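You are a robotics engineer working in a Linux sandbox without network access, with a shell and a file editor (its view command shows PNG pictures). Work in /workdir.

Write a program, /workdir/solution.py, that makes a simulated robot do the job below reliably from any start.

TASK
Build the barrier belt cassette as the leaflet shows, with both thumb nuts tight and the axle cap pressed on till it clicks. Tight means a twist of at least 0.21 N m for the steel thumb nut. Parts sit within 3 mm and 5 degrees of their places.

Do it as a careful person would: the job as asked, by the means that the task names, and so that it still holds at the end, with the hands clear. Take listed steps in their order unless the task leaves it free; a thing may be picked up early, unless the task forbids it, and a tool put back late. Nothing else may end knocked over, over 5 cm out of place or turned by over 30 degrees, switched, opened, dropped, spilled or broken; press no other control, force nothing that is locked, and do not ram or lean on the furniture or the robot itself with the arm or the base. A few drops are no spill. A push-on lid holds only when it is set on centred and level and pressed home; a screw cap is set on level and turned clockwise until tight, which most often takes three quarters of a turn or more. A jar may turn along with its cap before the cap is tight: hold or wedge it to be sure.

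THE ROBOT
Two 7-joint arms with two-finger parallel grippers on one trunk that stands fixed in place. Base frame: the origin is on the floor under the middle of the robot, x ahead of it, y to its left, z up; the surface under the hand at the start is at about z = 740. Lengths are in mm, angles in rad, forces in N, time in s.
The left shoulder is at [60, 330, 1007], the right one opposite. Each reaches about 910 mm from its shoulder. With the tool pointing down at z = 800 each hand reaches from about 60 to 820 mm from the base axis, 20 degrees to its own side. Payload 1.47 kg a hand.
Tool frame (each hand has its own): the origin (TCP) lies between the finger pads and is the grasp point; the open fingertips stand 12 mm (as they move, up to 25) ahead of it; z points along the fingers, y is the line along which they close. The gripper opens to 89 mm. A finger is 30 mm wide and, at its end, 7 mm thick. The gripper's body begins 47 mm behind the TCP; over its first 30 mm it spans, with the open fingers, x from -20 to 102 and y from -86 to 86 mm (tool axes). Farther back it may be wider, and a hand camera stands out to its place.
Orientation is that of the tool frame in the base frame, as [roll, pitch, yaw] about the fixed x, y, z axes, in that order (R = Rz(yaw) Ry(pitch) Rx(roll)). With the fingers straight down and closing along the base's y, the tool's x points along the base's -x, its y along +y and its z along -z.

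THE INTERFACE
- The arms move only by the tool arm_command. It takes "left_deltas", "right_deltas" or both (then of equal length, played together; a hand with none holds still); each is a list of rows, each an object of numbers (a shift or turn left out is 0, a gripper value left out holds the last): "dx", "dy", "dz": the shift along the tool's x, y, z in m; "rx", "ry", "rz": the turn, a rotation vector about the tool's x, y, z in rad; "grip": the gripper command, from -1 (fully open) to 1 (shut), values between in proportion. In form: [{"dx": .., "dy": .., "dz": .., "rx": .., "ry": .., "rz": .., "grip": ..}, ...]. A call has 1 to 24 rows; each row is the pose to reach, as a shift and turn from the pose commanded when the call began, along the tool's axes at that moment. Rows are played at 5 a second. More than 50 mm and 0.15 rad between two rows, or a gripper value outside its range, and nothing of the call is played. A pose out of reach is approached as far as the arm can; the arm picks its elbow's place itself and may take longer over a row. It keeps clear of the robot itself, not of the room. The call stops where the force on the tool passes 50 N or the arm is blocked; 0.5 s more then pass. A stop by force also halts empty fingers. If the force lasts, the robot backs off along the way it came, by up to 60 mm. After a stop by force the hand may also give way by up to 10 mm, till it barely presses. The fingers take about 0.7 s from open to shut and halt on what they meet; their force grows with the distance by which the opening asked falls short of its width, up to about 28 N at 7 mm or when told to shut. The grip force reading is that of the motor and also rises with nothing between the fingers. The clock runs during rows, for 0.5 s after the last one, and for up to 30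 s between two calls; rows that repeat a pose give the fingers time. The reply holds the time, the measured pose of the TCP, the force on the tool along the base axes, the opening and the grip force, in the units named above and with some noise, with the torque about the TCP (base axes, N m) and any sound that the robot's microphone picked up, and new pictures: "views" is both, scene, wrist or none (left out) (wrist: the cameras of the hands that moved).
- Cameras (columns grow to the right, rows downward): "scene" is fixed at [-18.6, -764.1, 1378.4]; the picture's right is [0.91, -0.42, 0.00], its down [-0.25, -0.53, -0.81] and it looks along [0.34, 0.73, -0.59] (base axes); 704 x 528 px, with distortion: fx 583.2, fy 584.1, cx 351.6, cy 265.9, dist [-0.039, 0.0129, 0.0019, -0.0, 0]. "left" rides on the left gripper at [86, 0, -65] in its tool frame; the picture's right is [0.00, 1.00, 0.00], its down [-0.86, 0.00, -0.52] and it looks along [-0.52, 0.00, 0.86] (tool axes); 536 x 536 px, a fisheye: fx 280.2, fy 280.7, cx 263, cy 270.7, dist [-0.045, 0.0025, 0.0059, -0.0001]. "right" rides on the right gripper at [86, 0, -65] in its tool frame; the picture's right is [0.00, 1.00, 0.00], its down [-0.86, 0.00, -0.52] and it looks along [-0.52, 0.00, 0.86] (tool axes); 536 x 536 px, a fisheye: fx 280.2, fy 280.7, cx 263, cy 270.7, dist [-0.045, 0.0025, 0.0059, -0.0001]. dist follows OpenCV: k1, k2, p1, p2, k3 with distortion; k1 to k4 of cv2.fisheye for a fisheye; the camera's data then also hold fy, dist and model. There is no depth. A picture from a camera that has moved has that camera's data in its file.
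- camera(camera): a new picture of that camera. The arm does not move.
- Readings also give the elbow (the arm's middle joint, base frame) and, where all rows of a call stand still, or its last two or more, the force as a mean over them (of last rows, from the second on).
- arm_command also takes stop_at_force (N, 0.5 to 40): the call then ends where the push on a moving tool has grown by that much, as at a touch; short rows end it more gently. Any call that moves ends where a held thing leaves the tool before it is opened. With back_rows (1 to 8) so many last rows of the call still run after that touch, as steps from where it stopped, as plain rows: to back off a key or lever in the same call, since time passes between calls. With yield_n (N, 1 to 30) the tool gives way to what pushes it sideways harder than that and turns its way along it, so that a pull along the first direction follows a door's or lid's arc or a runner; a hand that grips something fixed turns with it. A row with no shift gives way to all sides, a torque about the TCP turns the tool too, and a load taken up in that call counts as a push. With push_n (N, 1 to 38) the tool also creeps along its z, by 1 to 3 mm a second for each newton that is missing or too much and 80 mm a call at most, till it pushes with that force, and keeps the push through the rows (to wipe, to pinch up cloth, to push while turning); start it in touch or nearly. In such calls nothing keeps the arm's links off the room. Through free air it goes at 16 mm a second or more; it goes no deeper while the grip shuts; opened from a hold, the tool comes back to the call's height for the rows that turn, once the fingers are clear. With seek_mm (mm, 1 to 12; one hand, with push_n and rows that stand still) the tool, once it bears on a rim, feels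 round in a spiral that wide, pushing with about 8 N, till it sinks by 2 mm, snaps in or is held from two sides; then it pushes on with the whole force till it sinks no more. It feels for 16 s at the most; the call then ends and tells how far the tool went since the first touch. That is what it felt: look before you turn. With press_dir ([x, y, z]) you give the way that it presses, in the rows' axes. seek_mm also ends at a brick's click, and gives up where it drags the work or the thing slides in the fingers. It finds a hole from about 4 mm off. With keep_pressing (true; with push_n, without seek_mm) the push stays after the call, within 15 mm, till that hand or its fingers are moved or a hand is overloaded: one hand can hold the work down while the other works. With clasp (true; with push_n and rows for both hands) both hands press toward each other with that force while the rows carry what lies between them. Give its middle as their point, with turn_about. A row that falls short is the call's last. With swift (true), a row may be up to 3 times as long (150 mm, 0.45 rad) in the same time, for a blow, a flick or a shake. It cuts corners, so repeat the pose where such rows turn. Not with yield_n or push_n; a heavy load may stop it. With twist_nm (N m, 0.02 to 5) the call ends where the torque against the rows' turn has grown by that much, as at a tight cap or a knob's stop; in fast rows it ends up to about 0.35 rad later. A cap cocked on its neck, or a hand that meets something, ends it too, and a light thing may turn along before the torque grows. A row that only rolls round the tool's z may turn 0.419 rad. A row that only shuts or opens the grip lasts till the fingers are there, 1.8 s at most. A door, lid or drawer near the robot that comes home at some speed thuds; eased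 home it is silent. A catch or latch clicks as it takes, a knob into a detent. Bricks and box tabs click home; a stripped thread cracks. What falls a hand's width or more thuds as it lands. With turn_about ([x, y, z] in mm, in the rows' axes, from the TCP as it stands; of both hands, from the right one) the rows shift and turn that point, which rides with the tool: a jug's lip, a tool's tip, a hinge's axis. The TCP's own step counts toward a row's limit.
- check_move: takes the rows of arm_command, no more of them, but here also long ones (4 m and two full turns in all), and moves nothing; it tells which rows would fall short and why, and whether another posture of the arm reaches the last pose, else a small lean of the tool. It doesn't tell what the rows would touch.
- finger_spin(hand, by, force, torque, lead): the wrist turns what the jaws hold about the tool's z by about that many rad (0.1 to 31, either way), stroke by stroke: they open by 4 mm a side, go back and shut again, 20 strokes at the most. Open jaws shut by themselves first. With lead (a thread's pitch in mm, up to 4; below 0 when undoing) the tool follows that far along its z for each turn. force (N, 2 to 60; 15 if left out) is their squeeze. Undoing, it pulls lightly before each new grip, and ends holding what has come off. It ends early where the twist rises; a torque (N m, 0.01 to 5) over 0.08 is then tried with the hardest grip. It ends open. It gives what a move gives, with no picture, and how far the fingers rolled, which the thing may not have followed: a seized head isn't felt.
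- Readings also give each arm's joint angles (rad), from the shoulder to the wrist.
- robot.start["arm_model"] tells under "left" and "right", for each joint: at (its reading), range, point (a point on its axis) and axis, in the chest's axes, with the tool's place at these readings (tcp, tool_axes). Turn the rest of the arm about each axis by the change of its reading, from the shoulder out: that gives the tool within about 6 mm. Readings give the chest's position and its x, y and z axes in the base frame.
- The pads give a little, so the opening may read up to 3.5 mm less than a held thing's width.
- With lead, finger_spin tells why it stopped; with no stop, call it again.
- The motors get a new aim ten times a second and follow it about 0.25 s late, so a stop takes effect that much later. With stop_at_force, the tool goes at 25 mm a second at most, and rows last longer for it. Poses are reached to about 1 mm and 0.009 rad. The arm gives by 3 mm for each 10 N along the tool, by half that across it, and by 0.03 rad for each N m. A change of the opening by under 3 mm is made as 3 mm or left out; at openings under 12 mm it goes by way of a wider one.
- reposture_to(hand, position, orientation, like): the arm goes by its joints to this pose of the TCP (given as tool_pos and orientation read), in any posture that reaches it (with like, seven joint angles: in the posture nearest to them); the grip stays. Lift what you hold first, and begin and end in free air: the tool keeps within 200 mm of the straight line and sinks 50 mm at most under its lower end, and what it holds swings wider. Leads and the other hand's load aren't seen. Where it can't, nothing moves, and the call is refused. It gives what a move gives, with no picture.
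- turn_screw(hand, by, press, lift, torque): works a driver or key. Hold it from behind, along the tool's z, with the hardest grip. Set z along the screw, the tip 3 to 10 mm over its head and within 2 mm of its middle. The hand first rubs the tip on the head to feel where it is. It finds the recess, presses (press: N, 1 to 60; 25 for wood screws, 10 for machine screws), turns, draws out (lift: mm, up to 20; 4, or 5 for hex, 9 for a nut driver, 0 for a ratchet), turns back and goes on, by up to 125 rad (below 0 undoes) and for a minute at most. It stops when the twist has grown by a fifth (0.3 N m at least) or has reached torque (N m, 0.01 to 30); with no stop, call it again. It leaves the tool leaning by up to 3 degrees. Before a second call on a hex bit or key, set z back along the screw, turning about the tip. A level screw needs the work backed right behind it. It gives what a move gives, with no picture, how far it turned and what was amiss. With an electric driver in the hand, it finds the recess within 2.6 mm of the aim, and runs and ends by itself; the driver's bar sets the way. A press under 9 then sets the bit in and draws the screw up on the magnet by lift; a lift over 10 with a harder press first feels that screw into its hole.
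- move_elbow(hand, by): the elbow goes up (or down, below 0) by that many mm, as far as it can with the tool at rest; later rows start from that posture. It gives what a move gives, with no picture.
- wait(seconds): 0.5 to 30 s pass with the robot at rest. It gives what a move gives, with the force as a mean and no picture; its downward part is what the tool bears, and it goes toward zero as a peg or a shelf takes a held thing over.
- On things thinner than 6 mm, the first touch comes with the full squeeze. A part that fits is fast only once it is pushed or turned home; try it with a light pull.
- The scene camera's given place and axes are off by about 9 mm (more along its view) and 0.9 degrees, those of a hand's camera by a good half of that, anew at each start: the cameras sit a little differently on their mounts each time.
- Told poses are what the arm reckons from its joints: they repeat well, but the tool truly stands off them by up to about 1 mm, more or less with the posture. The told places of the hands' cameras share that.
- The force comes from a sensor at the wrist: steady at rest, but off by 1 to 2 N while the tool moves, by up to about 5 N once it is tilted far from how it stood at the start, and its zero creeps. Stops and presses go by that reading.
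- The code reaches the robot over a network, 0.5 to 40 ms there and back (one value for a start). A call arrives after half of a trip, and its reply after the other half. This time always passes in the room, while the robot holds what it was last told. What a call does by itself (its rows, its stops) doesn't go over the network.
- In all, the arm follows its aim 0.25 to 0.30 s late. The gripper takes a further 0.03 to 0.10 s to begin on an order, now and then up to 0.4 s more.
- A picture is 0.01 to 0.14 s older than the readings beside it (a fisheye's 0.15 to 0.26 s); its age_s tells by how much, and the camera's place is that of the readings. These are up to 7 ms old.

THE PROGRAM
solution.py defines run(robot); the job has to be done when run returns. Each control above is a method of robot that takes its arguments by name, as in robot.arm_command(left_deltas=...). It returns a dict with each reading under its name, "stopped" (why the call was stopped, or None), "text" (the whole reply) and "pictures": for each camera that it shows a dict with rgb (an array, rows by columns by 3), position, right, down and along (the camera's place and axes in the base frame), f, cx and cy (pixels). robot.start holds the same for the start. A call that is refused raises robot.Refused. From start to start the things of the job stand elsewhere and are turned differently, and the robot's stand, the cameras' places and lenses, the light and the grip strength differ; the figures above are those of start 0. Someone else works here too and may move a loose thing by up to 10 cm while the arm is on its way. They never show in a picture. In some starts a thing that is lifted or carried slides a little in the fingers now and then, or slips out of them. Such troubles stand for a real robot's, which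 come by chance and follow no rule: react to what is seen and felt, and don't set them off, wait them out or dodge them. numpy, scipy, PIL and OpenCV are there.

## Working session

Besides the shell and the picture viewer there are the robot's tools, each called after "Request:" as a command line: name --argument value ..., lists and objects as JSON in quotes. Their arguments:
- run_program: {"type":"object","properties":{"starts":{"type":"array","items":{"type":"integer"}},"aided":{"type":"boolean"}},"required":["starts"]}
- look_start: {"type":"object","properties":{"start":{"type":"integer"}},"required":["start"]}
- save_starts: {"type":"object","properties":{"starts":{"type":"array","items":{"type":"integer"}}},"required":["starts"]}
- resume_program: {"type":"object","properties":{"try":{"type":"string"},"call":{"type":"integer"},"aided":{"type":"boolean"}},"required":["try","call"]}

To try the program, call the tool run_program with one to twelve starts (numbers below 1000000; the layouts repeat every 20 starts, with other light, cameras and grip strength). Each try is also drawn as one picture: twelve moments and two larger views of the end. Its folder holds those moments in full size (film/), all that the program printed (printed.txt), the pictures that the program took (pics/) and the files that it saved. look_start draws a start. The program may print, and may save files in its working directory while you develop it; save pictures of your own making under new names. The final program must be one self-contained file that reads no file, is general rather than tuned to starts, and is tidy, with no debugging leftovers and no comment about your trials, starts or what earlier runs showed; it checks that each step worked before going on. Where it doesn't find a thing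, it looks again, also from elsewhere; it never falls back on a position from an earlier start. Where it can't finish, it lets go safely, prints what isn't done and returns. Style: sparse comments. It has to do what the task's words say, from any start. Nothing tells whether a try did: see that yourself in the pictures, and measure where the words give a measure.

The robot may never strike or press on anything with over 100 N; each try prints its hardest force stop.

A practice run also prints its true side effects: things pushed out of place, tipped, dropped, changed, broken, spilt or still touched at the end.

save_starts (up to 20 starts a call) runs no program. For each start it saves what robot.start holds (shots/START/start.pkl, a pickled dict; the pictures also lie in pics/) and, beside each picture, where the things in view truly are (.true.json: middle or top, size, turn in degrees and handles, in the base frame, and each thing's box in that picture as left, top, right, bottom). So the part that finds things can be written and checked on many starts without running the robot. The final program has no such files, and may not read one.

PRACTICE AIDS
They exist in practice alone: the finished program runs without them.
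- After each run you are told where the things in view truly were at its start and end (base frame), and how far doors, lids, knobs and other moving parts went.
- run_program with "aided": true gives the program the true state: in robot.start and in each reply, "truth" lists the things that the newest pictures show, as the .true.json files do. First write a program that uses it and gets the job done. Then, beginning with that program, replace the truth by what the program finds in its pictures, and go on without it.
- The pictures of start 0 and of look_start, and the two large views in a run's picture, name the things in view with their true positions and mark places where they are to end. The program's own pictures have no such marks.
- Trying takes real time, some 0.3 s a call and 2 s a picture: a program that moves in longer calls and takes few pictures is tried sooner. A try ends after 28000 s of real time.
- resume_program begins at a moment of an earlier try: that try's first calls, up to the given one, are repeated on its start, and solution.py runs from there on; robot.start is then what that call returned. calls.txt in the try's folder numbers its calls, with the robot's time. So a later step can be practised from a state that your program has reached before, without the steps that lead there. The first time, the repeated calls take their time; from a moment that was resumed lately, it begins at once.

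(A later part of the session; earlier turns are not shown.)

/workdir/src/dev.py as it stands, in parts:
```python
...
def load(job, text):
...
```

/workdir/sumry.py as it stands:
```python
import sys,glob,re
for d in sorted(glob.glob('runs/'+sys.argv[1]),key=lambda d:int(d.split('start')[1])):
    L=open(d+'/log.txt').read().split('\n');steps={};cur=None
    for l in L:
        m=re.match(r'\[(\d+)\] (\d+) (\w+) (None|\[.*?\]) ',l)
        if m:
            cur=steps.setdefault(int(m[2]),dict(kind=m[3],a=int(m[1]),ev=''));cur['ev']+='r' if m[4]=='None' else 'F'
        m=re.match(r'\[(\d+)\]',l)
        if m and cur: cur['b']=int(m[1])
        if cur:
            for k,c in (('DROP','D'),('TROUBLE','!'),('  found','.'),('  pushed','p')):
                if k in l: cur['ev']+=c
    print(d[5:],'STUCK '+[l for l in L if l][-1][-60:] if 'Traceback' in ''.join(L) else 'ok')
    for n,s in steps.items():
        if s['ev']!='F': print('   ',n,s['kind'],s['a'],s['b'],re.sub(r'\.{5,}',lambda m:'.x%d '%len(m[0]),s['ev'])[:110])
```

```bash
cd /workdir && python3 sumry.py '025*'; cat tr; ./tr 025_start15 1040 230 | head -90
```

```text
025_start0 STUCK <run_path>.Stuck: the panel does not go into its place
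    0 pad 51 123 F!.F
    2 bush 153 212 FD!.F
    4 roller 239 348 FD!.r.F
    10 pillar 475 532 FD!.F
    12 panel 557 996 FD!.r.r.r!.r!.r!.r!.r!.r!.r!.r!.r!
025_start1 STUCK <run_path>.Stuck: the bush does not go into its place
    2 bush 113 179 F!.F
    4 roller 204 313 FD!.r.F
    7 bush 363 4879 FD!.x16 r!.x14 r!.x16 r!.x15 r!.x13 r!.x15 r!.x14 r!.x16 r!.x15 r!.x15 r!.x15 r!
025_start5 STUCK <run_path>.Stuck: the bush is nowhere on the table
    1 pad 82 147 r.F
    4 roller 197 307 FD!.r.F
    7 bush 358 3050 FD!.x11 r!.x12 r!.x13 r!.x13 rp.x13 r!.x12 r!.x12 r!.x12 
025_start6 STUCK <run_path>.Stuck: the panel is nowhere on the table
    1 pad 82 263 FD!.r.r!.r.F
    2 bush 263 359 FD!.r.F
    3 drum 359 399 F.
    5 roller 424 481 FD!.F
    9 pillar 558 615 FD!.F
    13 panel 692 1108 FD!.x15 
025_start8 STUCK _path>.Stuck: the panel lies where the hand cannot get at it
    1 pad 81 194 FD!.r.F
    6 spool 296 354 FD!.F
    11 pillar 456 564 FD!.r.F
    12 panel 564 1593 FD!.x12 r!..r!.r.F!.x11 r!.rp.F!.F
    13 panel 1593 2717 r!.r!...r!...r!.x11 r.r!.rp.r.r.F!.x12 
025_start10 ok
    0 pad 51 124 F!.F
    2 bush 155 214 FD!.F
    4 roller 239 331 FD!.r.F
    6 spool 356 414 FD!.F
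    7 bush 414 507 r.FD!.F
    14 panel 661 763 FD!.r.F
025_start12 ok
    8 pillar 272 722 FD!.x15 r.F
    10 pillar 748 781 FD!
    11 pillar 781 837 FD!.F
    13 panel 864 964 FD!.r.F
    15 lid 990 1043 F!.F
    17 nut 1069 1931 FD!.x11 r!.x11 r.F!.r.r!.r.x8 r.F
025_start13 STUCK <run_path>.Stuck: the pad does not go into its place
    0 pad 51 393 FD!.r!.r!.r!.r!...r!.r!.r!.r!.r!.r!.r!
025_start15 STUCK <run_path>.Stuck: the cap does not go into its place
    5 roller 193 252 FD!.F
    10 pillar 353 410 FD!.F
    13 panel 462 592 FD!.r!.F
    14 panel 592 809 F!.r.FD!.r.r.F
    17 nut 861 1043 r.FD!.r.r.F
    18 cap 1043 1478 F!.F!.r!.r!.r!.r!.r!.r!.r!.r!.r!.r!
025_start16 STUCK <run_path>.Stuck: the panel does not go into its place
    0 pad 51 185 FD!.r.r.F
    5 roller 292 402 FD!.r.F
    6 spool 402 460 FD!.F
    12 panel 586 1015 FD!.r.r.r.r.r.r.r.r.r.r.r
025_start18 ok
    3 drum 138 196 FD!.F
    7 bush 273 331 FD!.F
    8 pillar 331 389 FD!.F
    9 pillar 389 447 FD!.F
    10 pillar 447 885 FD!.x14 r.F
025_start19 ok
    1 pad 82 258 F!.F!
    2 bush 258 350 FD!.r.F
    6 spool 426 534 FD!.r.F
    7 bush 534 591 F!.F
    10 pillar 642 1191 FD!....r.x13 r.F
    13 panel 1244 1496 FD!...r.r!.r.F
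    15 lid 1522 1826 F!.FD!.r!.r!.r!...r!.r.r!.F
    18 cap 1879 1944 r.F
#!/bin/bash
# tr RUNGLOB [from] : the eventful lines
for d in runs/$1; do echo "== $d"; grep "TROUBLE\|trouble\|found\|rescue\|back off\|set down\|pushed\|DROP\|    > [a-z]\|Stuck\|Error\|touched\|slid.*XX" $d/log.txt | grep -v "finger_spin\|heard: snap" | awk -F'[][]' -v a=${2:-0} '$2>=a || $2==""' | sed 's/hand out of reach, approached as far as the arm can/OOR/' | cut -c1-${3:-165}; tail -1 $d/log.txt | cut -c1-100; done
== runs/025_start15
[1047]     > arm_command right OOR: row 15 (row 15: the arm is stretched; short by 27.0 mm and 0.105 rad)
[1051]   TROUBLE the way to it is blocked (765.5 -250.3 58.8 @76.5) 32.00 [0.6 0.7 1.4]
[1055]   back off the hand caught on something (763.0 -250.1 173.9 @76.6) 32.00
[1057]     > arm_command right OOR: row 1 (row 1: the arm is stretched; short by 6.0 mm and 0.0 rad)
[1086]   found cap [ 771.86 -245.72    8.5 ] up [-0. -0.  1.] 0.84 [ 0.89  0.71  1.    1.    4.    1.   -2.45]
[1088]     > arm_command right OOR: row 6 (row 6: the arm is stretched; short by 23.0 mm and 0.07 rad)
[1092]   TROUBLE the way to it is blocked (758.6 -244.5 59.1 @109.4) 32.40 [1.1 0.7 1.5]
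[1096]   back off the hand caught on something (759.0 -245.1 174.4 @109.4) 32.40
[1098]     > arm_command right OOR: row 5 (row 5: the arm is stretched; short by 6.0 mm and 0.0 rad)
[1127]   found cap [ 771.73 -245.6     8.5 ] up [-0.  0.  1.] 0.87 [ 0.92  0.7   1.    1.    4.    1.   -2.16]
[1127]   rescue right 69.00 (770.1 -246.9 31.5 @-140.2) tilt 30.00 width 21.59 rest [-0.  0.  1.] push None room 33.51
[1129]     > arm_command right OOR: row 17 (row 17: the arm is stretched; short by 8.0 mm and 0.087 rad)
[1131]     > arm_command right OOR: row 3 (row 3: the arm is stretched; short by 8.0 mm and 0.07 rad)
[1131]   TROUBLE the way to it is blocked (736.3 -245.3 259.1 @-162.9) 29.90 [1.1 0.8 1.3]
[1135]     > arm_command right OOR: row 2 (row 2: the arm is stretched; short by 6.0 mm and 0.0 rad)
[1135]   back off the hand caught on something (736.1 -245.2 263.4 @-162.9) 29.90
[1165]   found cap [ 772.03 -245.79    9.33] up [-0.07  0.03  1.  ] 0.84 [ 0.95  0.72  1.    1.    4.    0.   -2.77]
[1165]   rescue right 55.78 (776.1 -245.2 30.5 @-170.8) tilt 15.00 width 22.20 rest [0. 0. 1.] push None room 5.41
[1167]     > arm_command right OOR: row 13 (row 13: the arm is stretched; short by 6.0 mm and 0.052 rad)
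[1169]     > arm_command right OOR: row 2 (row 2: the arm is stretched; short by 6.0 mm and 0.052 rad)
[1169]   TROUBLE the way to it is blocked (733.2 -241.5 259.9 @165.5) 29.50 [0.4 0.4 1.5]
[1173]     > arm_command right OOR: row 2 (row 2: the arm is stretched; short by 6.0 mm and 0.0 rad)
[1173]   back off the hand caught on something (732.6 -242.4 264.3 @165.5) 29.50
[1203]   found cap [ 772.03 -245.69    9.  ] up [-0.05  0.01  1.  ] 0.84 [ 0.95  0.73  1.    1.    4.    0.   -2.87]
[1203]   rescue right 37.09 (773.4 -246.3 30.7 @154.9) tilt 15.00 width 21.82 rest [0. 0. 1.] push None room 3.63
[1205]     > arm_command right OOR: row 9 (row 9: the arm is stretched; short by 5.0 mm and 0.035 rad)
[1207]     > arm_command right OOR: row 2 (row 2: the arm is stretched; short by 12.0 mm and 0.07 rad)
[1207]   TROUBLE the way to it is blocked (733.0 -241.4 258.7 @139.2) 29.90 [0.6 0.7 0.7]
[1211]     > arm_command right OOR: row 2 (row 2: the arm is stretched; short by 6.0 mm and 0.0 rad)
[1211]   back off the hand caught on something (732.4 -242.7 263.1 @139.2) 29.90
[1241]   found cap [ 771.62 -245.57    8.5 ] up [-0.  0.  1.] 0.85 [ 0.9   0.69  1.    1.    4.    1.   -2.01]
[1241]   rescue right 28.90 (772.8 -244.5 30.3 @42.0) tilt -15.00 width 21.62 rest [ 0. -0.  1.] push None room 27.44
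[1243]     > arm_command right OOR: row 5 (row 5: the arm is stretched; short by 7.0 mm and 0.017 rad)
[1245]     > arm_command right OOR: row 2 (row 2: the arm is stretched; short by 12.0 mm and 0.035 rad)
[1245]   TROUBLE the way to it is blocked (733.1 -240.4 259.9 @48.2) 29.20 [0.7 1.  0.9]
[1249]     > arm_command right OOR: row 2 (row 2: the arm is stretched; short by 6.0 mm and 0.0 rad)
[1249]   back off the hand caught on something (731.6 -240.7 263.9 @48.2) 29.20
[1279]   found cap [ 771.79 -245.75    8.5 ] up [-0.  0.  1.] 0.87 [ 0.92  0.7   1.    1.    4.    1.   -2.38]
[1279]   rescue right 14.61 (765.6 -252.5 26.7 @-132.5) tilt -0.00 width 21.59 rest [-0.  0.  1.] push None room 21.15
[1281]     > arm_command right OOR: row 18 (row 18: the arm is stretched; short by 5.0 mm and 0.052 rad)
[1283]     > arm_command right OOR: row 2 (row 2: the arm is stretched; short by 4.0 mm and 0.035 rad)
[1283]   TROUBLE the way to it is blocked (734.4 -249.1 259.5 @-156.0) 29.50 [0.7 0.8 1.4]
[1287]     > arm_command right OOR: row 2 (row 2: the arm is stretched; short by 6.0 mm and 0.0 rad)
[1287]   back off the hand caught on something (733.1 -248.8 263.4 @-156.0) 29.50
[1317]   found cap [ 771.84 -245.71    8.5 ] up [-0.  0.  1.] 0.85 [ 0.9   0.7   1.    1.    4.    1.   -2.54]
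[1317]   rescue right 14.54 (747.7 -248.0 29.6 @-174.6) tilt 30.00 width 21.59 rest [0. 0. 1.] push None room 13.09
[1319]     > arm_command right OOR: row 15 (row 15: the arm is stretched; short by 14.0 mm and 0.122 rad)
[1321]     > arm_command right OOR: row 2 (row 2: the arm is stretched; short by 4.0 mm and 0.035 rad)
[1321]   TROUBLE the way to it is blocked (734.2 -247.1 259.7 @178.3) 29.50 [-0.2  0.8  1.5]
[1325]     > arm_command right OOR: row 1 (row 1: the arm is stretched; short by 4.0 mm and 0.0 rad)
[1325]   back off the hand caught on something (733.8 -247.4 261.1 @178.3) 29.50
[1355]   found cap [ 772.01 -245.65    8.5 ] up [-0.  0.  1.] 0.84 [ 0.89  0.7   1.    1.    4.    1.   -2.91]
[1355]   rescue right 4.75 (773.1 -246.2 31.4 @-24.2) tilt -15.00 width 21.62 rest [-0. -0.  1.] push None room 4.68
[1358]     > arm_command right OOR: row 6 (row 6: the arm is stretched; short by 5.0 mm and 0.07 rad)
[1360]     > arm_command right OOR: row 2 (row 2: the arm is stretched; short by 5.0 mm and 0.07 rad)
[1360]   TROUBLE the way to it is blocked (735.4 -244.6 258.9 @-67.6) 29.90 [-0.1  0.6  1.6]
[1364]     > arm_command right OOR: row 2 (row 2: the arm is stretched; short by 6.0 mm and 0.0 rad)
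[1364]   back off the hand caught on something (733.9 -244.9 263.2 @-67.6) 29.90
[1394]   found cap [ 771.89 -245.63    8.5 ] up [-0.  0.  1.] 0.82 [ 0.87  0.7   1.    1.    4.    1.   -2.51]
[1394]   rescue right -11.34 (749.3 -254.6 29.6 @21.6) tilt -30.00 width 21.59 rest [0. 0. 1.] push None room 27.60
[1396]     > arm_command right OOR: row 8 (row 8: the arm is stretched; short by 15.0 mm and 0.07 rad)
[1398]   TROUBLE the way to it is blocked (738.9 -252.8 260.1 @24.8) 29.50 [-0.5  0.2  0.9]
[1430]   found cap [ 771.95 -245.71    8.5 ] up [-0.  0.  1.] 0.84 [ 0.88  0.71  1.    1.    4.    1.   -2.7 ]
[1430]   rescue right -15.92 (773.0 -241.5 30.6 @-104.0) tilt 30.00 width 21.59 rest [-0. -0.  1.] push None room 17.39
[1432]     > arm_command right OOR: row 21 (row 21: the arm is stretched; short by 9.0 mm and 0.122 rad)
[1434]     > arm_command right OOR: row 2 (row 2: the arm is stretched; short by 5.0 mm and 0.052 rad)
[1434]   TROUBLE the way to it is blocked (733.1 -239.9 259.1 @-137.2) 29.90 [0.1 0.4 1.3]
[1438]     > arm_command right OOR: row 1 (row 1: the arm is stretched; short by 3.0 mm and 0.0 rad)
[1438]   back off the hand caught on something (732.0 -239.4 260.9 @-137.2) 29.90
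[1468]   found cap [ 771.83 -245.74    8.5 ] up [-0.  0.  1.] 0.84 [ 0.88  0.71  1.    1.    4.    1.   -2.31]
[1468]   rescue right -24.32 (766.1 -269.3 29.6 @-103.7) tilt 30.00 width 21.59 rest [-0. -0.  1.] push None room 37.91
[1470]     > arm_command right OOR: row 22 (row 22: the arm is stretched; short by 6.0 mm and 0.07 rad)
[1472]     > arm_command right OOR: row 2 (row 2: the arm is stretched; short by 7.0 mm and 0.105 rad)
[1472]   TROUBLE the way to it is blocked (736.9 -262.7 258.8 @-128.5) 29.50 [-0.9  1.3  1.6]
[1476]     > arm_command right OOR: row 1 (row 1: the arm is stretched; short by 3.0 mm and 0.0 rad)
[1476]   back off the hand caught on something (736.2 -261.9 260.8 @-128.5) 29.50
    raise Stuck(f'the {kind} does not go into its place')
<run_path>.Stuck: the cap does not go into its place
```

```bash
cd /workdir && python3 - <<'E'
import json,numpy as np
t=json.load(open('truth20.json'))
print(type(t), list(t.keys())[:3] if isinstance(t,dict) else len(t))
k='15' if isinstance(t,dict) else 15
print(str(t[k])[:2500])
E
./tr 025_start15 461 200 | head -50; grep -n "^\[1043\]\|^\[104[4-9]\]" runs/025_start15/log.txt | cut -c1-200
```

```text
<class 'dict'> ['0', '1', '2']
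[{'name': 'cassette base', 'centre': [483.0, -117.0, 809.0], 'size': [120.0, 120.0, 138.0], 'yaw': 91.0, 'tilt': 0, 'foot_top_z': [740.0, 878.0], 'box': [0, 198, 117, 320]}, {'name': 'nylon bush', 'centre': [431.0, -230.0, 747.0], 'size': [24.0, 23.0, 14.0], 'yaw': 7.0, 'tilt': 0, 'foot_top_z': [740.0, 754.0], 'box': [18, 208, 33, 226]}, {'name': 'nylon bush', 'centre': [337.0, -80.0, 747.0], 'size': [24.0, 23.0, 14.0], 'yaw': 129.0, 'tilt': 0, 'foot_top_z': [740.0, 754.0], 'box': [65, 135, 87, 158]}, {'name': 'spring drum', 'centre': [438.0, -361.0, 747.0], 'size': [54.0, 53.0, 14.0], 'yaw': -73.0, 'tilt': 0, 'foot_top_z': [740.0, 754.0], 'box': [-18, 212, 3, 243]}, {'name': 'red belt spool', 'centre': [593.0, -195.0, 765.0], 'size': [56.0, 55.0, 50.0], 'yaw': -170.0, 'tilt': 0, 'foot_top_z': [740.0, 790.0], 'box': [41, 282, 77, 324]}, {'name': 'brake pad', 'centre': [719.0, -379.0, 747.0], 'size': [12.0, 20.0, 14.0], 'yaw': 153.0, 'tilt': 0, 'foot_top_z': [740.0, 753.0], 'box': [29, 330, 38, 341]}, {'name': 'brake pad', 'centre': [345.0, -359.0, 747.0], 'size': [12.0, 20.0, 14.0], 'yaw': 32.0, 'tilt': 0, 'foot_top_z': [740.0, 753.0], 'box': [-24, 177, -12, 193]}, {'name': 'corner pillar', 'centre': [358.0, 221.0, 799.0], 'size': [16.0, 15.0, 94.0], 'yaw': -101.0, 'tilt': 0, 'foot_top_z': [752.0, 845.0], 'box': [290, 132, 320, 155]}, {'name': 'corner pillar', 'centre': [348.0, 167.0, 799.0], 'size': [16.0, 15.0, 94.0], 'yaw': -101.0, 'tilt': 0, 'foot_top_z': [752.0, 845.0], 'box': [237, 124, 257, 143]}, {'name': 'corner pillar', 'centre': [417.0, 210.0, 799.0], 'size': [16.0, 15.0, 94.0], 'yaw': -101.0, 'tilt': 0, 'foot_top_z': [752.0, 845.0], 'box': [280, 180, 304, 218]}, {'name': 'corner pillar', 'centre': [407.0, 156.0, 799.0], 'size': [16.0, 15.0, 94.0], 'yaw': -101.0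, 'tilt': 0, 'foot_top_z': [752.0, 845.0], 'box': [226, 171, 249, 207]}, {'name': 'belt roller', 'centre': [338.0, 113.0, 796.0], 'size': [17.0, 16.0, 88.0], 'yaw': -101.0, 'tilt': 0, 'foot_top_z': [752.0, 840.0], 'box': [174, 115, 211, 137]}, {'name': 'belt roller', 'centre': [397.0, 102.0, 796.0], 'size': [17.0, 16.0, 88.0], 'yaw': -101.0, 'tilt': 0, 'foot_top_z': [752.0, 840.0], 'box': [168, 165, 204, 199]}, {'name': 'wall panel', 'centre': [555.0, -284.0, 798.0], 'size': [74.0, 4.0, 92.0], 'yaw': 0.0, 'tilt': 0, 'foot_top_z': [752.0, 844.0], 'box': [-8, 267, 34, 329]}, {'name': 'wall panel', 'centre': [555.0, -334.0, 798.0], 'size': [74.0, 4.0, 92.0], 'yaw': 0.0, 'tilt': 0, 'foot_top_
== runs/025_start15
[475]   DROP panel (530.8 -241.5 260.7 @154.1) (-125.1 -46.0 260.9 @63.1)
[476]     > arm_command heard: thud, thud
[477]   trouble dropped (531.3 -241.9 260.8 @153.7) 0.00 [ 0.63 -0.53 -1.1 ]
[477]   TROUBLE dropped (531.3 -241.9 260.8 @153.7) 0.00 [0.8 0.2 1.1]
[509]   found panel [ 320.97 -166.62    1.91] up [ 0.9  -0.43  0.  ] 0.89 [ 0.94  1.    1.    1.    4.    1.   -0.43]
[509]   rescue right 45.60 (336.4 -173.9 21.5 @154.6) tilt -15.00 width 73.42 rest [-0.  0.  1.] push None room 14.11
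[519]   set down -20.59 (554.6 -334.7 12.0 @-179.7) (554.7 -354.6 75.0 @-89.7)
[545]   TROUBLE it does not go in (552.7 -353.3 88.1 @-89.8) 74.20 [2.5 1.2 2.7]
[565]   found panel [ 555.56 -330.32   58.  ] up [0. 0. 1.] 1 0
[597]   TROUBLE it is no longer there (555.6 -329.9 209.9 @172.8) 14.00 [0.4 0.6 1.1]
[616]   found panel [ 554.05 -334.11   64.52] up [ 0.2  -0.    0.98] 0.76 [ 0.86  1.    1.    1.    4.    0.   12.24]
[616]   rescue right 95.41 (588.4 -334.7 83.1 @179.0) tilt -0.00 width 3.93 rest [ 0. -0.  1.] push None room 32.15
[626]   set down 0.00 (554.3 -284.9 12.0 @-179.9) (584.5 -284.8 83.2 @-179.9)
[656]   found panel [ 555.29 -285.12   58.  ] up [0. 0. 1.] 1 0
[668]   DROP panel (541.6 -271.1 259.9 @179.9) (-154.8 -56.1 260.1 @89.0)
[669]     > arm_command heard: thud
[670]   trouble dropped (541.8 -271.2 260.4 @-179.6) 0.00 [ 0.6  -0.39 -1.5 ]
[670]   TROUBLE dropped (541.8 -271.2 260.4 @-179.6) 0.00 [0.6 0.4 1.5]
[688]   found panel [ 527.38 -221.47   13.91] up [-0.03  1.    0.  ] 0.82 [ 0.87  1.    1.    1.    4.    1.   11.57]
[688]   rescue right 85.80 (528.0 -239.5 25.5 @-88.2) tilt 45.00 width 73.42 rest [-0. -0. -1.] push None room 9.66
[698]   set down -0.32 (554.5 -384.3 104.0 @-179.2) (554.6 -395.9 76.0 @90.8)
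[713]     > arm_command heard: thud
[743]   found panel [ 557.76 -429.24   19.06] up [-0.05  0.93  0.36] 0.83 [ 0.93  1.    1.    1.    4.    0.   -1.07]
[743]   rescue right 85.64 (558.0 -432.7 30.1 @93.6) tilt 30.00 width 74.05 rest [-0.  0.  1.] push None room 11.91
[753]   set down -1.65 (554.5 -384.3 12.0 @0.8) (554.4 -396.3 59.0 @89.8)
[784]   found panel [ 554.4  -384.63   58.  ] up [0. 0. 1.] 1 0
[861]   rescue left 101.34 (533.7 -9.9 30.5 @-135.0) tilt -15.00 width 29.00 rest [0. 0. 1.] push None room 11.39
[872]   set down -12.08 (500.0 320.0 0.0 @-135.0) (497.4 317.4 30.2 @-135.0)
[877]   touched -0.00 [-0.68 -0.   -0.34]
[897]   found nut [500.22 319.5    8.3 ] up [0. 0. 1.] 0.85 [ 0.9   0.88  1.    1.    4.    1.   -1.64]
[909]   DROP nut (503.7 301.8 192.8 @-141.6) (416.8 -33.0 192.7 @126.6)
[910]     > arm_command heard: thud
[911]   trouble dropped (503.7 301.6 192.9 @-141.7) 0.00 [-0.81 -0.26 -0.1 ]
[911]   TROUBLE dropped (503.7 301.6 192.9 @-141.7) 0.00 [-0.8 -0.3  0.1]
[945]   found nut [491.72 410.96   8.3 ] up [ 0. -0. -1.] 0.81 [ 0.86  0.89  1.    1.    4.    1.   -0.97]
[945]   rescue left 55.60 (488.7 396.9 27.4 @-102.3) tilt 60.00 width 29.02 rest [0.82 0.58 0.  ] push None room 50.00
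[956]   set down -6.59 (478.2 391.9 14.5 @-102.3) (475.9 381.2 29.4 @77.7)
[962]   touched 1.50 [0.   0.78 1.5 ]
[982]   found nut [487.34 397.35  14.23] up [0.21 0.98 0.  ] 0.65 [ 0.67  0.77  1.    1.    4.    1.   -0.42]
[982]   rescue left 89.12 (491.1 415.0 30.8 @-102.2) tilt -30.00 width 29.00 rest [-0.  0.  1.] push None room 24.91
[993]   set down -0.46 (480.0 420.0 0.0 @-102.2) (476.5 403.6 26.5 @-102.2)
[998]   touched -0.99 [-2.09 -1.23  3.38]
[1018]   found nut [481.02 418.29   8.3 ] up [-0.  0.  1.] 0.83 [ 0.88  0.87  1.    1.    4.    1.   -1.73]
[1047]     > arm_command right OOR: row 15 (row 15: the arm is stretched; short by 27.0 mm and 0.105 rad)
[1051]   TROUBLE the way to it is blocked (765.5 -250.3 58.8 @76.5) 32.00 [0.6 0.7 1.4]
[1055]   back off the hand caught on something (763.0 -250.1 173.9 @76.6) 32.00
[1057]     > arm_command right OOR: row 1 (row 1: the arm is stretched; short by 6.0 mm and 0.0 rad)
[1086]   found cap [ 771.86 -245.72    8.5 ] up [-0. -0.  1.] 0.84 [ 0.89  0.71  1.    1.    4.    1.   -2.45]
[1088]     > arm_command right OOR: row 6 (row 6: the arm is stretched; short by 23.0 mm and 0.07 rad)
497:[1043]   base (483.9 -116.3 -0.8 @92.0) 0.73 (483.8 -116.3 -0.6 @92.0) 0.71
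498:[1043]   seated (-0.0 -0.1 1.1 @-0.0) 0.97 1.00
499:[1043]   room 21.22
500:[1043] 18 cap [0. 0.] right (770.7 -245.0 0.0 @75.0) 2111.70
501:[1047]     > arm_command right hand out of reach, approached as far as the arm can: row 15 (row 15: the arm is stretched; short by 27.0 mm and 0.105 rad)
```

View /workdir/runs/025_start15/film.png

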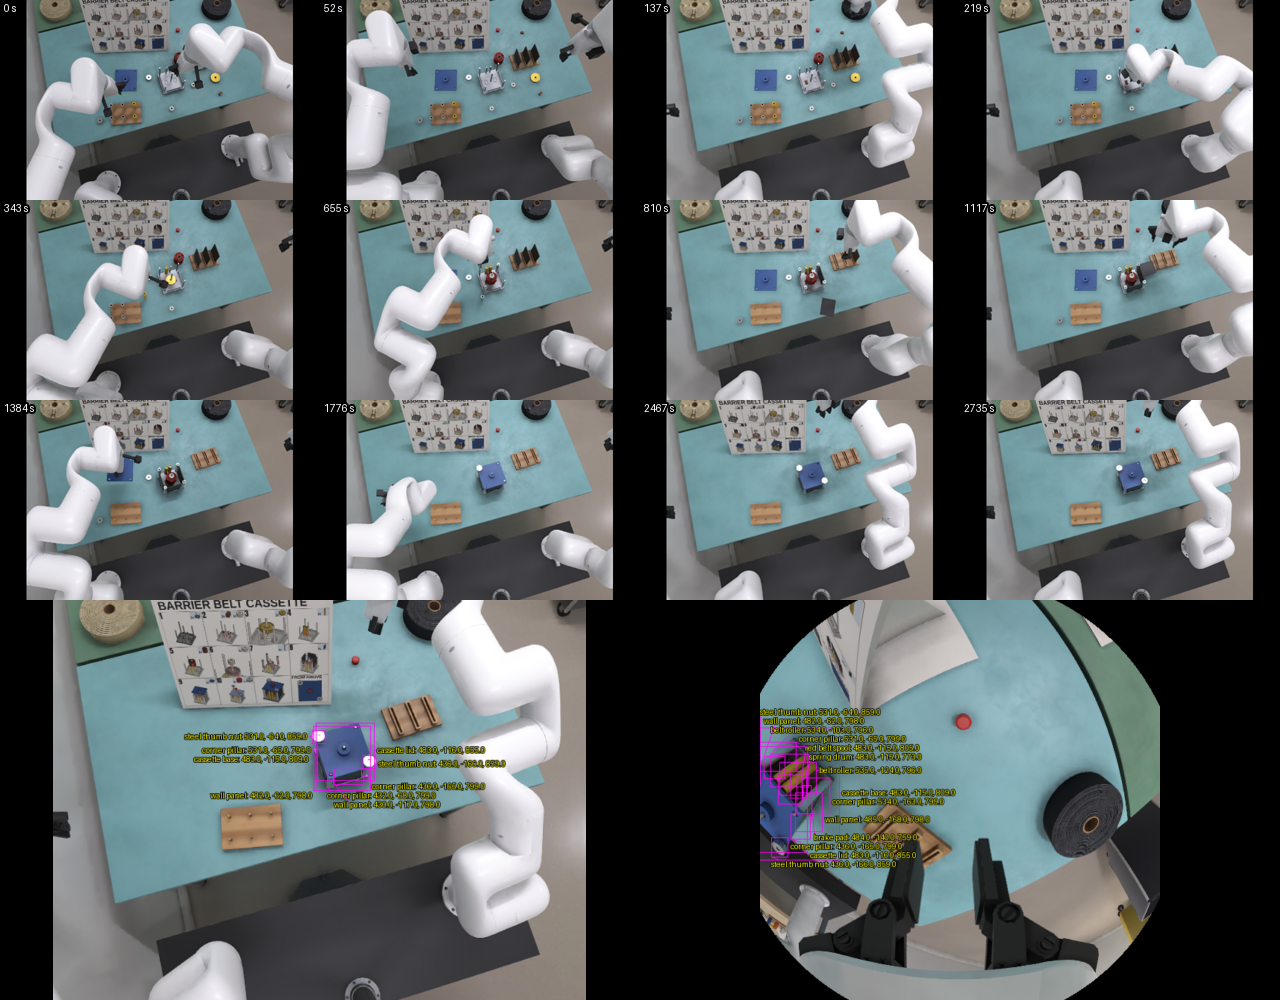

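```bash
cd /workdir && python3 - <<'E'
import json,numpy as np
t=json.load(open('truth20.json'))
for k in sorted(t,key=int):
    out=[]
    for x in t[k]:
        c=np.array(x['centre']); r=[np.hypot(c[0]-60,c[1]-s) for s in(-330,330)]
        if x['name'].split()[-1] in ('base','bush','drum','spool','pad','pillar','roller','panel','lid','nut','cap'):
            if min(r)>620 or min(r)<280: out.append('%s(%d,%d) %d'%(x['name'].split()[-1],c[0],c[1],min(r)))
    b=[x for x in t[k] if x['name']=='cassette base'][0]['centre']
    print(k,len(t[k]),b[:2],out)
E
python3 sumry.py '02[0-2]*' | grep "^02"; ls runs | grep -v "^02" | tr '\n' ' '
```

```text
0 16 [385.0, 31.0] ['pad(316,-426) 273', 'pillar(293,305) 234', 'pillar(272,254) 225', 'roller(252,203) 230']
1 16 [504.0, 40.0] ['bush(239,-336) 179', 'pad(308,-381) 253', 'pillar(270,281) 215', 'pillar(256,227) 221', 'pillar(328,266) 275', 'roller(243,174) 240']
2 16 [343.0, -160.0] ['drum(271,-351) 212', 'pad(310,-286) 253']
3 16 [548.0, 37.0] []
4 16 [356.0, 41.0] ['pad(261,-138) 277', 'pillar(260,267) 209', 'pillar(261,212) 233', 'pillar(320,269) 267', 'roller(263,157) 266']
5 16 [362.0, -212.0] ['pad(335,-359) 276']
6 16 [302.0, -49.0] ['pillar(261,240) 220', 'pillar(250,186) 238', 'pillar(320,228) 279', 'roller(240,132) 267']
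7 16 [400.0, 108.0] ['pillar(318,336) 258', 'pillar(310,281) 254', 'roller(303,227) 263']
8 16 [498.0, 49.0] ['drum(622,63) 622']
9 16 [522.0, -113.0] ['bush(303,-447) 269', 'drum(297,-244) 252']
10 16 [388.0, 0.0] ['pad(236,-286) 181', 'pillar(249,249) 205', 'pillar(262,196) 242', 'pillar(307,264) 255']
11 16 [469.0, -107.0] ['spool(650,-121) 625']
12 16 [449.0, -19.0] ['bush(677,-25) 688']
13 16 [413.0, -92.0] []
14 16 [323.0, -75.0] ['spool(325,-415) 278', 'pad(323,-346) 263', 'pad(293,-284) 237']
15 16 [483.0, -117.0] ['pad(719,-379) 660']
16 16 [380.0, -125.0] ['bush(247,-323) 187', 'spool(256,-516) 270', 'pad(259,-425) 220', 'pillar(266,198) 244']
17 16 [543.0, -56.0] []
18 16 [516.0, -51.0] ['pillar(314,313) 254', 'pillar(318,258) 267']
19 16 [453.0, -49.0] []
020_start0 ok
020_start1 STUCK [248]   gripped 15.60 [-0.2 -0.1  0.2]
022_start2 ok
021_start2 STUCK ValueError: max() iterable argument is empty
020_start2 STUCK arm_command hardest press of base, trunk or arm so far: 53 N
022_start3 STUCK <run_path>.Stuck: the roller does not go into its place
022_start4 STUCK n_path>.Stuck: the panel lies where the hand can't get at it
020_start5 ok
020_start6 ok
020_start8 STUCK [246]     > arm_command heard: thud
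021_start9 STUCK ValueError: max() iterable argument is empty
022_start9 ok
021_start12 STUCK ValueError: max() iterable argument is empty
020_start13 STUCK ool [497.0, -135.0, 934.0] [895.0, 974.0] yaw -70.00 tilt 28
021_start14 STUCK <run_path>.Failed: it does not go in
022_start14 STUCK <run_path>.Stuck: the lid is nowhere on the table
020_start15 STUCK [245]   gripped 55.40 [-0.3  0.1  0.6]
022_start17 ok
021_start17 STUCK <run_path>.Failed: it does not go in
021_start18 STUCK ValueError: max() iterable argument is empty
022_start20 STUCK <run_path>.Stuck: the bush does not go into its place
021_start20 STUCK <run_path>.Failed: it does not go in
021_start21 STUCK <run_path>.Failed: it does not go in
022_start21 STUCK <run_path>.Stuck: the pillar does not go into its place
002_start0 003_start10 004_start10 005_start10 006_start17 007_start20 007_start21 007_start22 007_start23 007_start24 007_start25 007_start26 007_start27 007_start28 007_start29 008_start0 009_start0 010_start0 011_start0 012_start0 013_start0 014_start1 014_start10 014_start2 014_start4 015_start1 016_start1 017_start1 017_start10 017_start2 017_start3 017_start4 017_start5 017_start6 017_start7 017_start8 017_start9 018_start10 018_start11 018_start12 018_start13 018_start14 018_start15 018_start16 018_start3 018_start4 018_start7 019_start11 019_start12 019_start16 019_start18 019_start19 019_start24 019_start4 019_start44 019_start7 019_start9 
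```

```bash
cd /workdir && ./tr 025_start19 60 200 | head -120
```

```text
== runs/025_start19
[149]   trouble it does not go in (449.8 -76.4 49.3 @-124.7) 22.90 [-0.09  1.03 -3.01]
[158]   trouble the way down is blocked (449.3 -75.8 54.2 @-125.1) 22.30 [-1.09 -0.33 -0.91]
[158]   TROUBLE the way down is blocked (449.3 -75.8 54.2 @-125.1) 22.30 [-1.  -0.8  0.7]
[162]   set down -15.33 (440.0 -520.0 0.0 @-0.0) (438.3 -517.6 34.7 @146.6)
[167]   touched 0.93 [-0.15  0.26 -0.32]
[187]   found pad [ 440.33 -519.9     6.75] up [-0.  0.  1.] 0.92 [ 0.98  1.    1.    1.    4.    1.   -0.53]
[238]   trouble it slipped (449.8 -76.7 53.5 @-124.3) 12.50 [-0.22  0.03 -0.04]
[238]   TROUBLE it slipped (449.8 -76.7 53.5 @-124.3) 12.50 [-0.1 -0.2  0. ]
[270]   DROP bush (493.7 -220.8 190.9 @80.4) (-170.4 -45.7 191.4 @-7.9)
[271]     > arm_command heard: thud
[272]   trouble dropped (493.8 -221.3 191.3 @80.4) 0.00 [0.07 0.39 0.  ]
[272]   TROUBLE dropped (493.8 -221.3 191.3 @80.4) 0.00 [-0.4  0.   0. ]
[291]   found bush [ 482.52 -230.1    11.5 ] up [ 0.99 -0.13  0.  ] 0.78 [ 0.82  1.    1.    1.    4.    1.   -0.63]
[291]   rescue right 48.34 (500.4 -232.5 36.7 @172.5) tilt -15.00 width 23.79 rest [ 0. -0.  1.] push None room 5.36
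[301]   set down -7.72 (480.0 -420.0 0.0 @52.5) (465.0 -439.5 24.8 @-127.5)
[306]   touched 0.93 [ 4.04 -1.55 -0.4 ]
[326]   found bush [ 481.01 -419.91    7.  ] up [ 0. -0.  1.] 0.85 [ 0.9   0.91  1.    1.    4.    1.   -0.7 ]
[440]   DROP spool (389.5 -35.5 221.9 @165.1) (12.5 64.0 221.8 @76.5)
[441]     > arm_command heard: thud
[442]   trouble dropped (389.6 -35.6 221.8 @165.1) 0.00 [0.22 0.05 0.2 ]
[442]   TROUBLE dropped (389.6 -35.6 221.8 @165.1) 0.00 [ 0.2 -0.1 -0.2]
[474]   found spool [ 342.15 -120.72   27.14] up [-0.98  0.19  0.  ] 0.63 [ 0.65  0.94  1.    1.    4.    1.   -1.97]
[474]   rescue right 80.80 (328.1 -117.9 30.2 @-11.2) tilt -15.00 width 54.61 rest [0. 0. 1.] push None room 37.89
[484]   set down -14.36 (520.0 -220.0 0.0 @-101.2) (519.4 -223.2 39.6 @-101.2)
[490]   touched -0.53 [ 0.27 -0.29 -0.14]
[510]   found spool [ 520.11 -220.9    25.15] up [0. 0. 1.] 1 0
[547]     > arm_command heard: thud stopped in row 24 (right hand): the held thing left the tool
[547]   trouble it did not get to the cassette (472.1 -126.5 192.1 @-85.9) 0.00 [-0.08 -0.21  0.4 ]
[547]   TROUBLE it did not get to the cassette (472.1 -126.5 192.1 @-85.9) 0.00 [-0.2 -0.1 -0.4]
[566]   found bush [ 462.88 -149.99    7.  ] up [-0. -0.  1.] 0.85 [ 0.9   0.89  1.    1.    4.    1.   -0.86]
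[655]   DROP pillar (376.0 -29.0 254.8 @150.8) (18.7 78.2 254.6 @62.0)
[656]     > arm_command heard: thud
[657]   trouble dropped (376.0 -28.9 254.8 @150.9) 0.00 [-0.15  0.77 -0.5 ]
[657]   TROUBLE dropped (376.0 -28.9 254.8 @150.9) 0.00 [-0.5 -0.6  0.5]
[690]   found pillar [375.12 -93.39   7.12] up [ 0.02 -1.    0.  ] 0.55 [ 0.56  0.95  1.    1.    4.    1.   -0.37]
[720]   found pillar [374.09 -93.63   7.12] up [0.01 1.   0.  ] 0.57 [ 0.58  0.91  1.    1.    4.    1.   -1.62]
[748]   found pillar [374.21 -93.43   7.12] up [0.01 1.   0.  ] 0.54 [ 0.55  0.9   1.    1.    4.    1.   -0.58]
[776]   found pillar [374.9  -93.36   7.12] up [-0.02  1.    0.  ] 0.65 [ 0.67  0.92  1.    1.    4.    1.   -0.9 ]
[776]   rescue right 16.55 (375.7 -134.5 31.0 @-88.9) tilt -0.00 width 15.38 rest [-1. -0.  0.] push None room 1.91
[786]   set down -10.58 (499.1 -213.3 7.1 @-88.9) (499.2 -218.8 31.1 @91.1)
[792]   touched -0.30 [-0.1 -0.2 -0.2]
[826]   found pillar [ 501.05 -260.55    7.12] up [-0.01  1.    0.  ] 0.52 [ 0.52  0.97  1.    1.    4.    1.   -0.92]
[854]   found pillar [ 501.43 -260.37    7.12] up [0. 1. 0.] 0.54 [ 0.55  0.94  1.    1.    4.    1.   -1.42]
[882]   found pillar [ 501.18 -260.54    7.12] up [-0.02  1.    0.  ] 0.54 [ 0.55  0.97  1.    1.    4.    1.   -0.96]
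[910]   found pillar [ 501.08 -260.59    7.12] up [-0.01  1.    0.  ] 0.54 [ 0.55  0.97  1.    1.    4.    1.   -0.68]
[924]   found pillar [ 490.09 -702.89   41.2 ] up [0.61 0.1  0.79] 0.16 [ 0.18  0.93  1.    1.    4.    0.   -4.54]
[952]   found pillar [223.5  269.71   7.12] up [0. 1. 0.] 0.32 [ 0.3   0.76  1.    1.    4.    1.   -6.63]
[982]   found pillar [638.77 -35.06   7.12] up [-0.01  1.    0.  ] 0.50 [0.51 0.98 1.   1.   4.   1.   0.19]
[1012]   found pillar [ 643.03 -364.35    7.12] up [-0.01  1.    0.  ] 0.38 [ 0.37  0.81  1.    1.    4.    1.   -0.27]
[1040]   found pillar [ 642.6  -348.1     7.12] up [-0.02  1.    0.  ] 0.43 [0.43 0.85 1.   1.   4.   1.   0.57]
[1070]   found pillar [223.39 333.78   7.12] up [0. 1. 0.] 0.36 [ 0.35  0.81  1.    1.    4.    1.   -7.27]
[1085]   found pillar [440.53 497.72  46.84] up [ 0.22 -0.21  0.95] 0.21 [ 0.24  0.83  1.    1.    4.    0.   -3.23]
[1115]   found pillar [224.22 362.57   7.12] up [ 0. -1.  0.] 0.40 [ 0.4   0.76  1.    1.    4.    1.   -5.35]
[1130]   found pillar [225.82 465.73  46.75] up [0. 0. 1.] 0.27 [ 0.25  0.96  1.    1.    4.    1.   -0.19]
[1130]   rescue right 82.66 (501.3 -303.8 31.4 @90.3) tilt -15.00 width 15.38 rest [-0. -0. -1.] push None room 29.57
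[1142]   set down -5.41 (500.0 -240.0 93.5 @90.3) (500.1 -264.1 89.8 @-89.7)
[1148]   touched 0.24 [ 0.31 -0.6   0.02]
[1167]   found pillar [ 500.11 -239.65   46.75] up [0. 0. 1.] 1 0
[1257]   DROP panel (401.2 -48.0 259.0 @-91.9) (-0.9 52.0 259.9 @179.8)
[1258]     > arm_command heard: thud
[1259]   trouble dropped (401.3 -48.0 258.9 @-91.9) 0.00 [ 0.3  -0.01  0.1 ]
[1259]   TROUBLE dropped (401.3 -48.0 258.9 @-91.9) 0.00 [ 0.   0.3 -0.1]
[1291]   found panel [ 361.3  -244.17   23.34] up [-1.   -0.06  0.  ] 0.49 [ 0.52  0.8   1.    1.    3.    1.   21.43]
[1319]   found panel [ 229.39 -259.64   36.71] up [ 0.01 -1.    0.  ] 0.39 [ 0.38  0.79  1.    1.    4.    1.   -1.17]
[1347]   found panel [362.04 -55.46  16.4 ] up [0.95 0.14 0.28] 0.76 [ 0.85  1.    1.    1.    4.    0.   -0.57]
[1347]   rescue right 15.03 (358.6 -55.9 29.2 @-172.3) tilt 15.00 width 74.87 rest [ 0.06 -0.96  0.28] push None room 4.97
[1357]   set down -14.82 (416.3 -486.6 3.6 @-93.2) (456.9 -480.4 29.6 @-172.3)
[1362]   touched 0.10 [ 0.09  0.1  -0.39]
[1382]   found panel [ 461.43 -478.4     1.91] up [0.99 0.14 0.  ] 0.94 [ 1.    1.    1.    1.    4.    1.   -0.18]
[1382]   rescue right 66.38 (495.8 -473.5 21.4 @-171.9) tilt -15.00 width 73.42 rest [0. 0. 1.] push None room 50.00
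[1391]     > arm_command stopped in row 15 (right hand): the held thing left the tool
[1391]   TROUBLE it did not come up (495.6 -473.9 95.2 @-172.0) 33.10 [-0.2  0.  -0.6]
[1424]   found panel [ 462.04 -478.65    1.91] up [0.99 0.14 0.  ] 0.94 [ 1.    1.    1.    1.    4.    1.   -0.58]
[1424]   rescue right 66.38 (496.4 -473.7 21.4 @-171.7) tilt -15.00 width 73.42 rest [-0.  0.  1.] push None room 50.00
[1434]   set down -1.59 (368.8 -283.6 12.0 @2.8) (369.8 -303.5 92.5 @-87.2)
[1465]   found panel [ 369.79 -282.29   58.  ] up [0. 0. 1.] 1 0
[1534]     > arm_command stopped in row 4 (left hand): the held thing left the tool
[1534]   TROUBLE it did not come up (559.5 112.8 62.5 @120.5) 0.00 [ 0.  -0.1  1.9]
[1554]   found lid [559.87 113.86  10.  ] up [ 0. -0.  1.] 0.82 [ 0.87  0.99  1.    1.    4.    1.   -0.69]
[1566]   DROP lid (471.7 13.7 197.6 @160.4) (62.8 -16.2 198.2 @71.9)
[1568]   trouble dropped (472.1 13.7 197.2 @160.4) 0.00 [ 0.45  0.69 -2.  ]
[1568]   TROUBLE dropped (472.1 13.7 197.2 @160.4) 0.00 [ 0.2 -0.8  2. ]
[1587]   found lid [423.25  29.7   60.59] up [0.01 0.97 0.25] 0.67 [ 0.75  0.74  1.    1.    4.    0.   -0.35]
[1587]   rescue right 90.62 (423.5 46.8 72.2 @-90.8) tilt -30.00 width 31.40 rest [ 0. -0.  1.] push None room 13.99
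[1596]   TROUBLE the fingers met something (423.8 46.4 78.6 @-90.8) 40.00 [-0.2  1.2 -0.3]
[1615]   found lid [423.06  26.46  60.85] up [0.02 0.98 0.2 ] 0.77 [ 0.87  0.82  1.    1.    4.    0.   -0.6 ]
[1615]   rescue left 77.28 (423.3 39.4 76.6 @-91.0) tilt -15.00 width 31.40 rest [-0.  0.  1.] push None room 11.28
[1623]   TROUBLE the fingers met something (423.5 40.4 86.9 @-91.0) 39.10 [0.6 0.6 2.4]
[1642]   found lid [423.34  24.34  60.9 ] up [0.02 0.99 0.15] 0.71 [ 0.8   0.76  1.    1.    4.    0.   -0.05]
[1642]   rescue left 65.18 (423.6 43.1 71.0 @89.1) tilt 45.00 width 31.40 rest [-0. -0.  1.] push None room 7.77
[1650]   TROUBLE the fingers met something (423.5 44.7 78.4 @89.2) 39.70 [ 0.1 -0.6  0.9]
[1669]   found lid [422.77  20.6   60.58] up [0.02 1.   0.07] 0.57 [ 0.66  0.78  1.    1.    3.    0.   -0.58]
[1685]   found lid [ 633.48 -334.06   60.01] up [1.   0.08 0.  ] 0.21 [ 0.28  0.36  1.    1.    4.    1.   -2.69]
[1713]   found lid [422.27  20.67  60.58] up [0.02 1.   0.07] 0.67 [ 0.75  0.73  1.    1.    4.    0.   -0.28]
[1713]   rescue left 44.95 (422.6 40.3 67.3 @-91.1) tilt -45.00 width 31.40 rest [-0.  0.  1.] push None room 5.81
[1718]   TROUBLE the way to it is blocked (422.6 41.4 91.1 @-91.3) 39.10 [0.1 2.1 1.6]
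[1737]   found lid [421.93  22.39  60.01] up [0.02 1.   0.  ] 0.82 [ 0.86  0.71  1.    1.    4.    1.   -0.51]
[1737]   rescue right 22.24 (422.4 45.4 65.9 @88.7) tilt 45.00 width 31.40 rest [0. 0. 1.] push None room 9.92
[1749]   set down -19.36 (440.0 -520.0 0.0 @-121.3) (445.4 -523.3 33.0 @148.7)
[1755]   touched 1.58 [-1.04  0.23 -0.24]
[1775]   found lid [ 439.04 -521.26   10.  ] up [ 0.  0. -1.] 0.89 [ 0.95  0.87  1.    1.    4.    1.   -7.76]
[1775]   rescue right 73.69 (443.7 -520.1 30.6 @-166.4) tilt -30.00 width 31.42 rest [-0.71 -0.71 -0.  ] push None room 50.00
[1782]   TROUBLE the fingers met something (444.2 -521.1 34.5 @-166.5) 39.70 [0.2 0.  1.3]
[1802]   found lid [ 439.85 -520.99   10.  ] up [ 0. -0.  1.] 0.88 [ 0.93  1.    1.    1.    4.    1.   -0.97]
[1879]   rescue right 97.19 (587.5 -85.8 29.8 @-135.0) tilt 15.00 width 21.59 rest [0. 0. 1.] push None room 4.94
[1891]   set down -8.96 (500.0 -200.0 0.0 @-135.0) (503.3 -196.7 29.4 @-135.0)
[1896]   touched 0.00 [-0.23 -0.21  0.56]
[1916]   found cap [ 500.24 -199.13    8.5 ] up [0. 0. 1.] 0.89 [ 0.95  0.93  1.    1.    4.    1.   -1.95]
[1944]   seated (0.0 -0.2 0.3 @-0.0) 0.83 1.00
```

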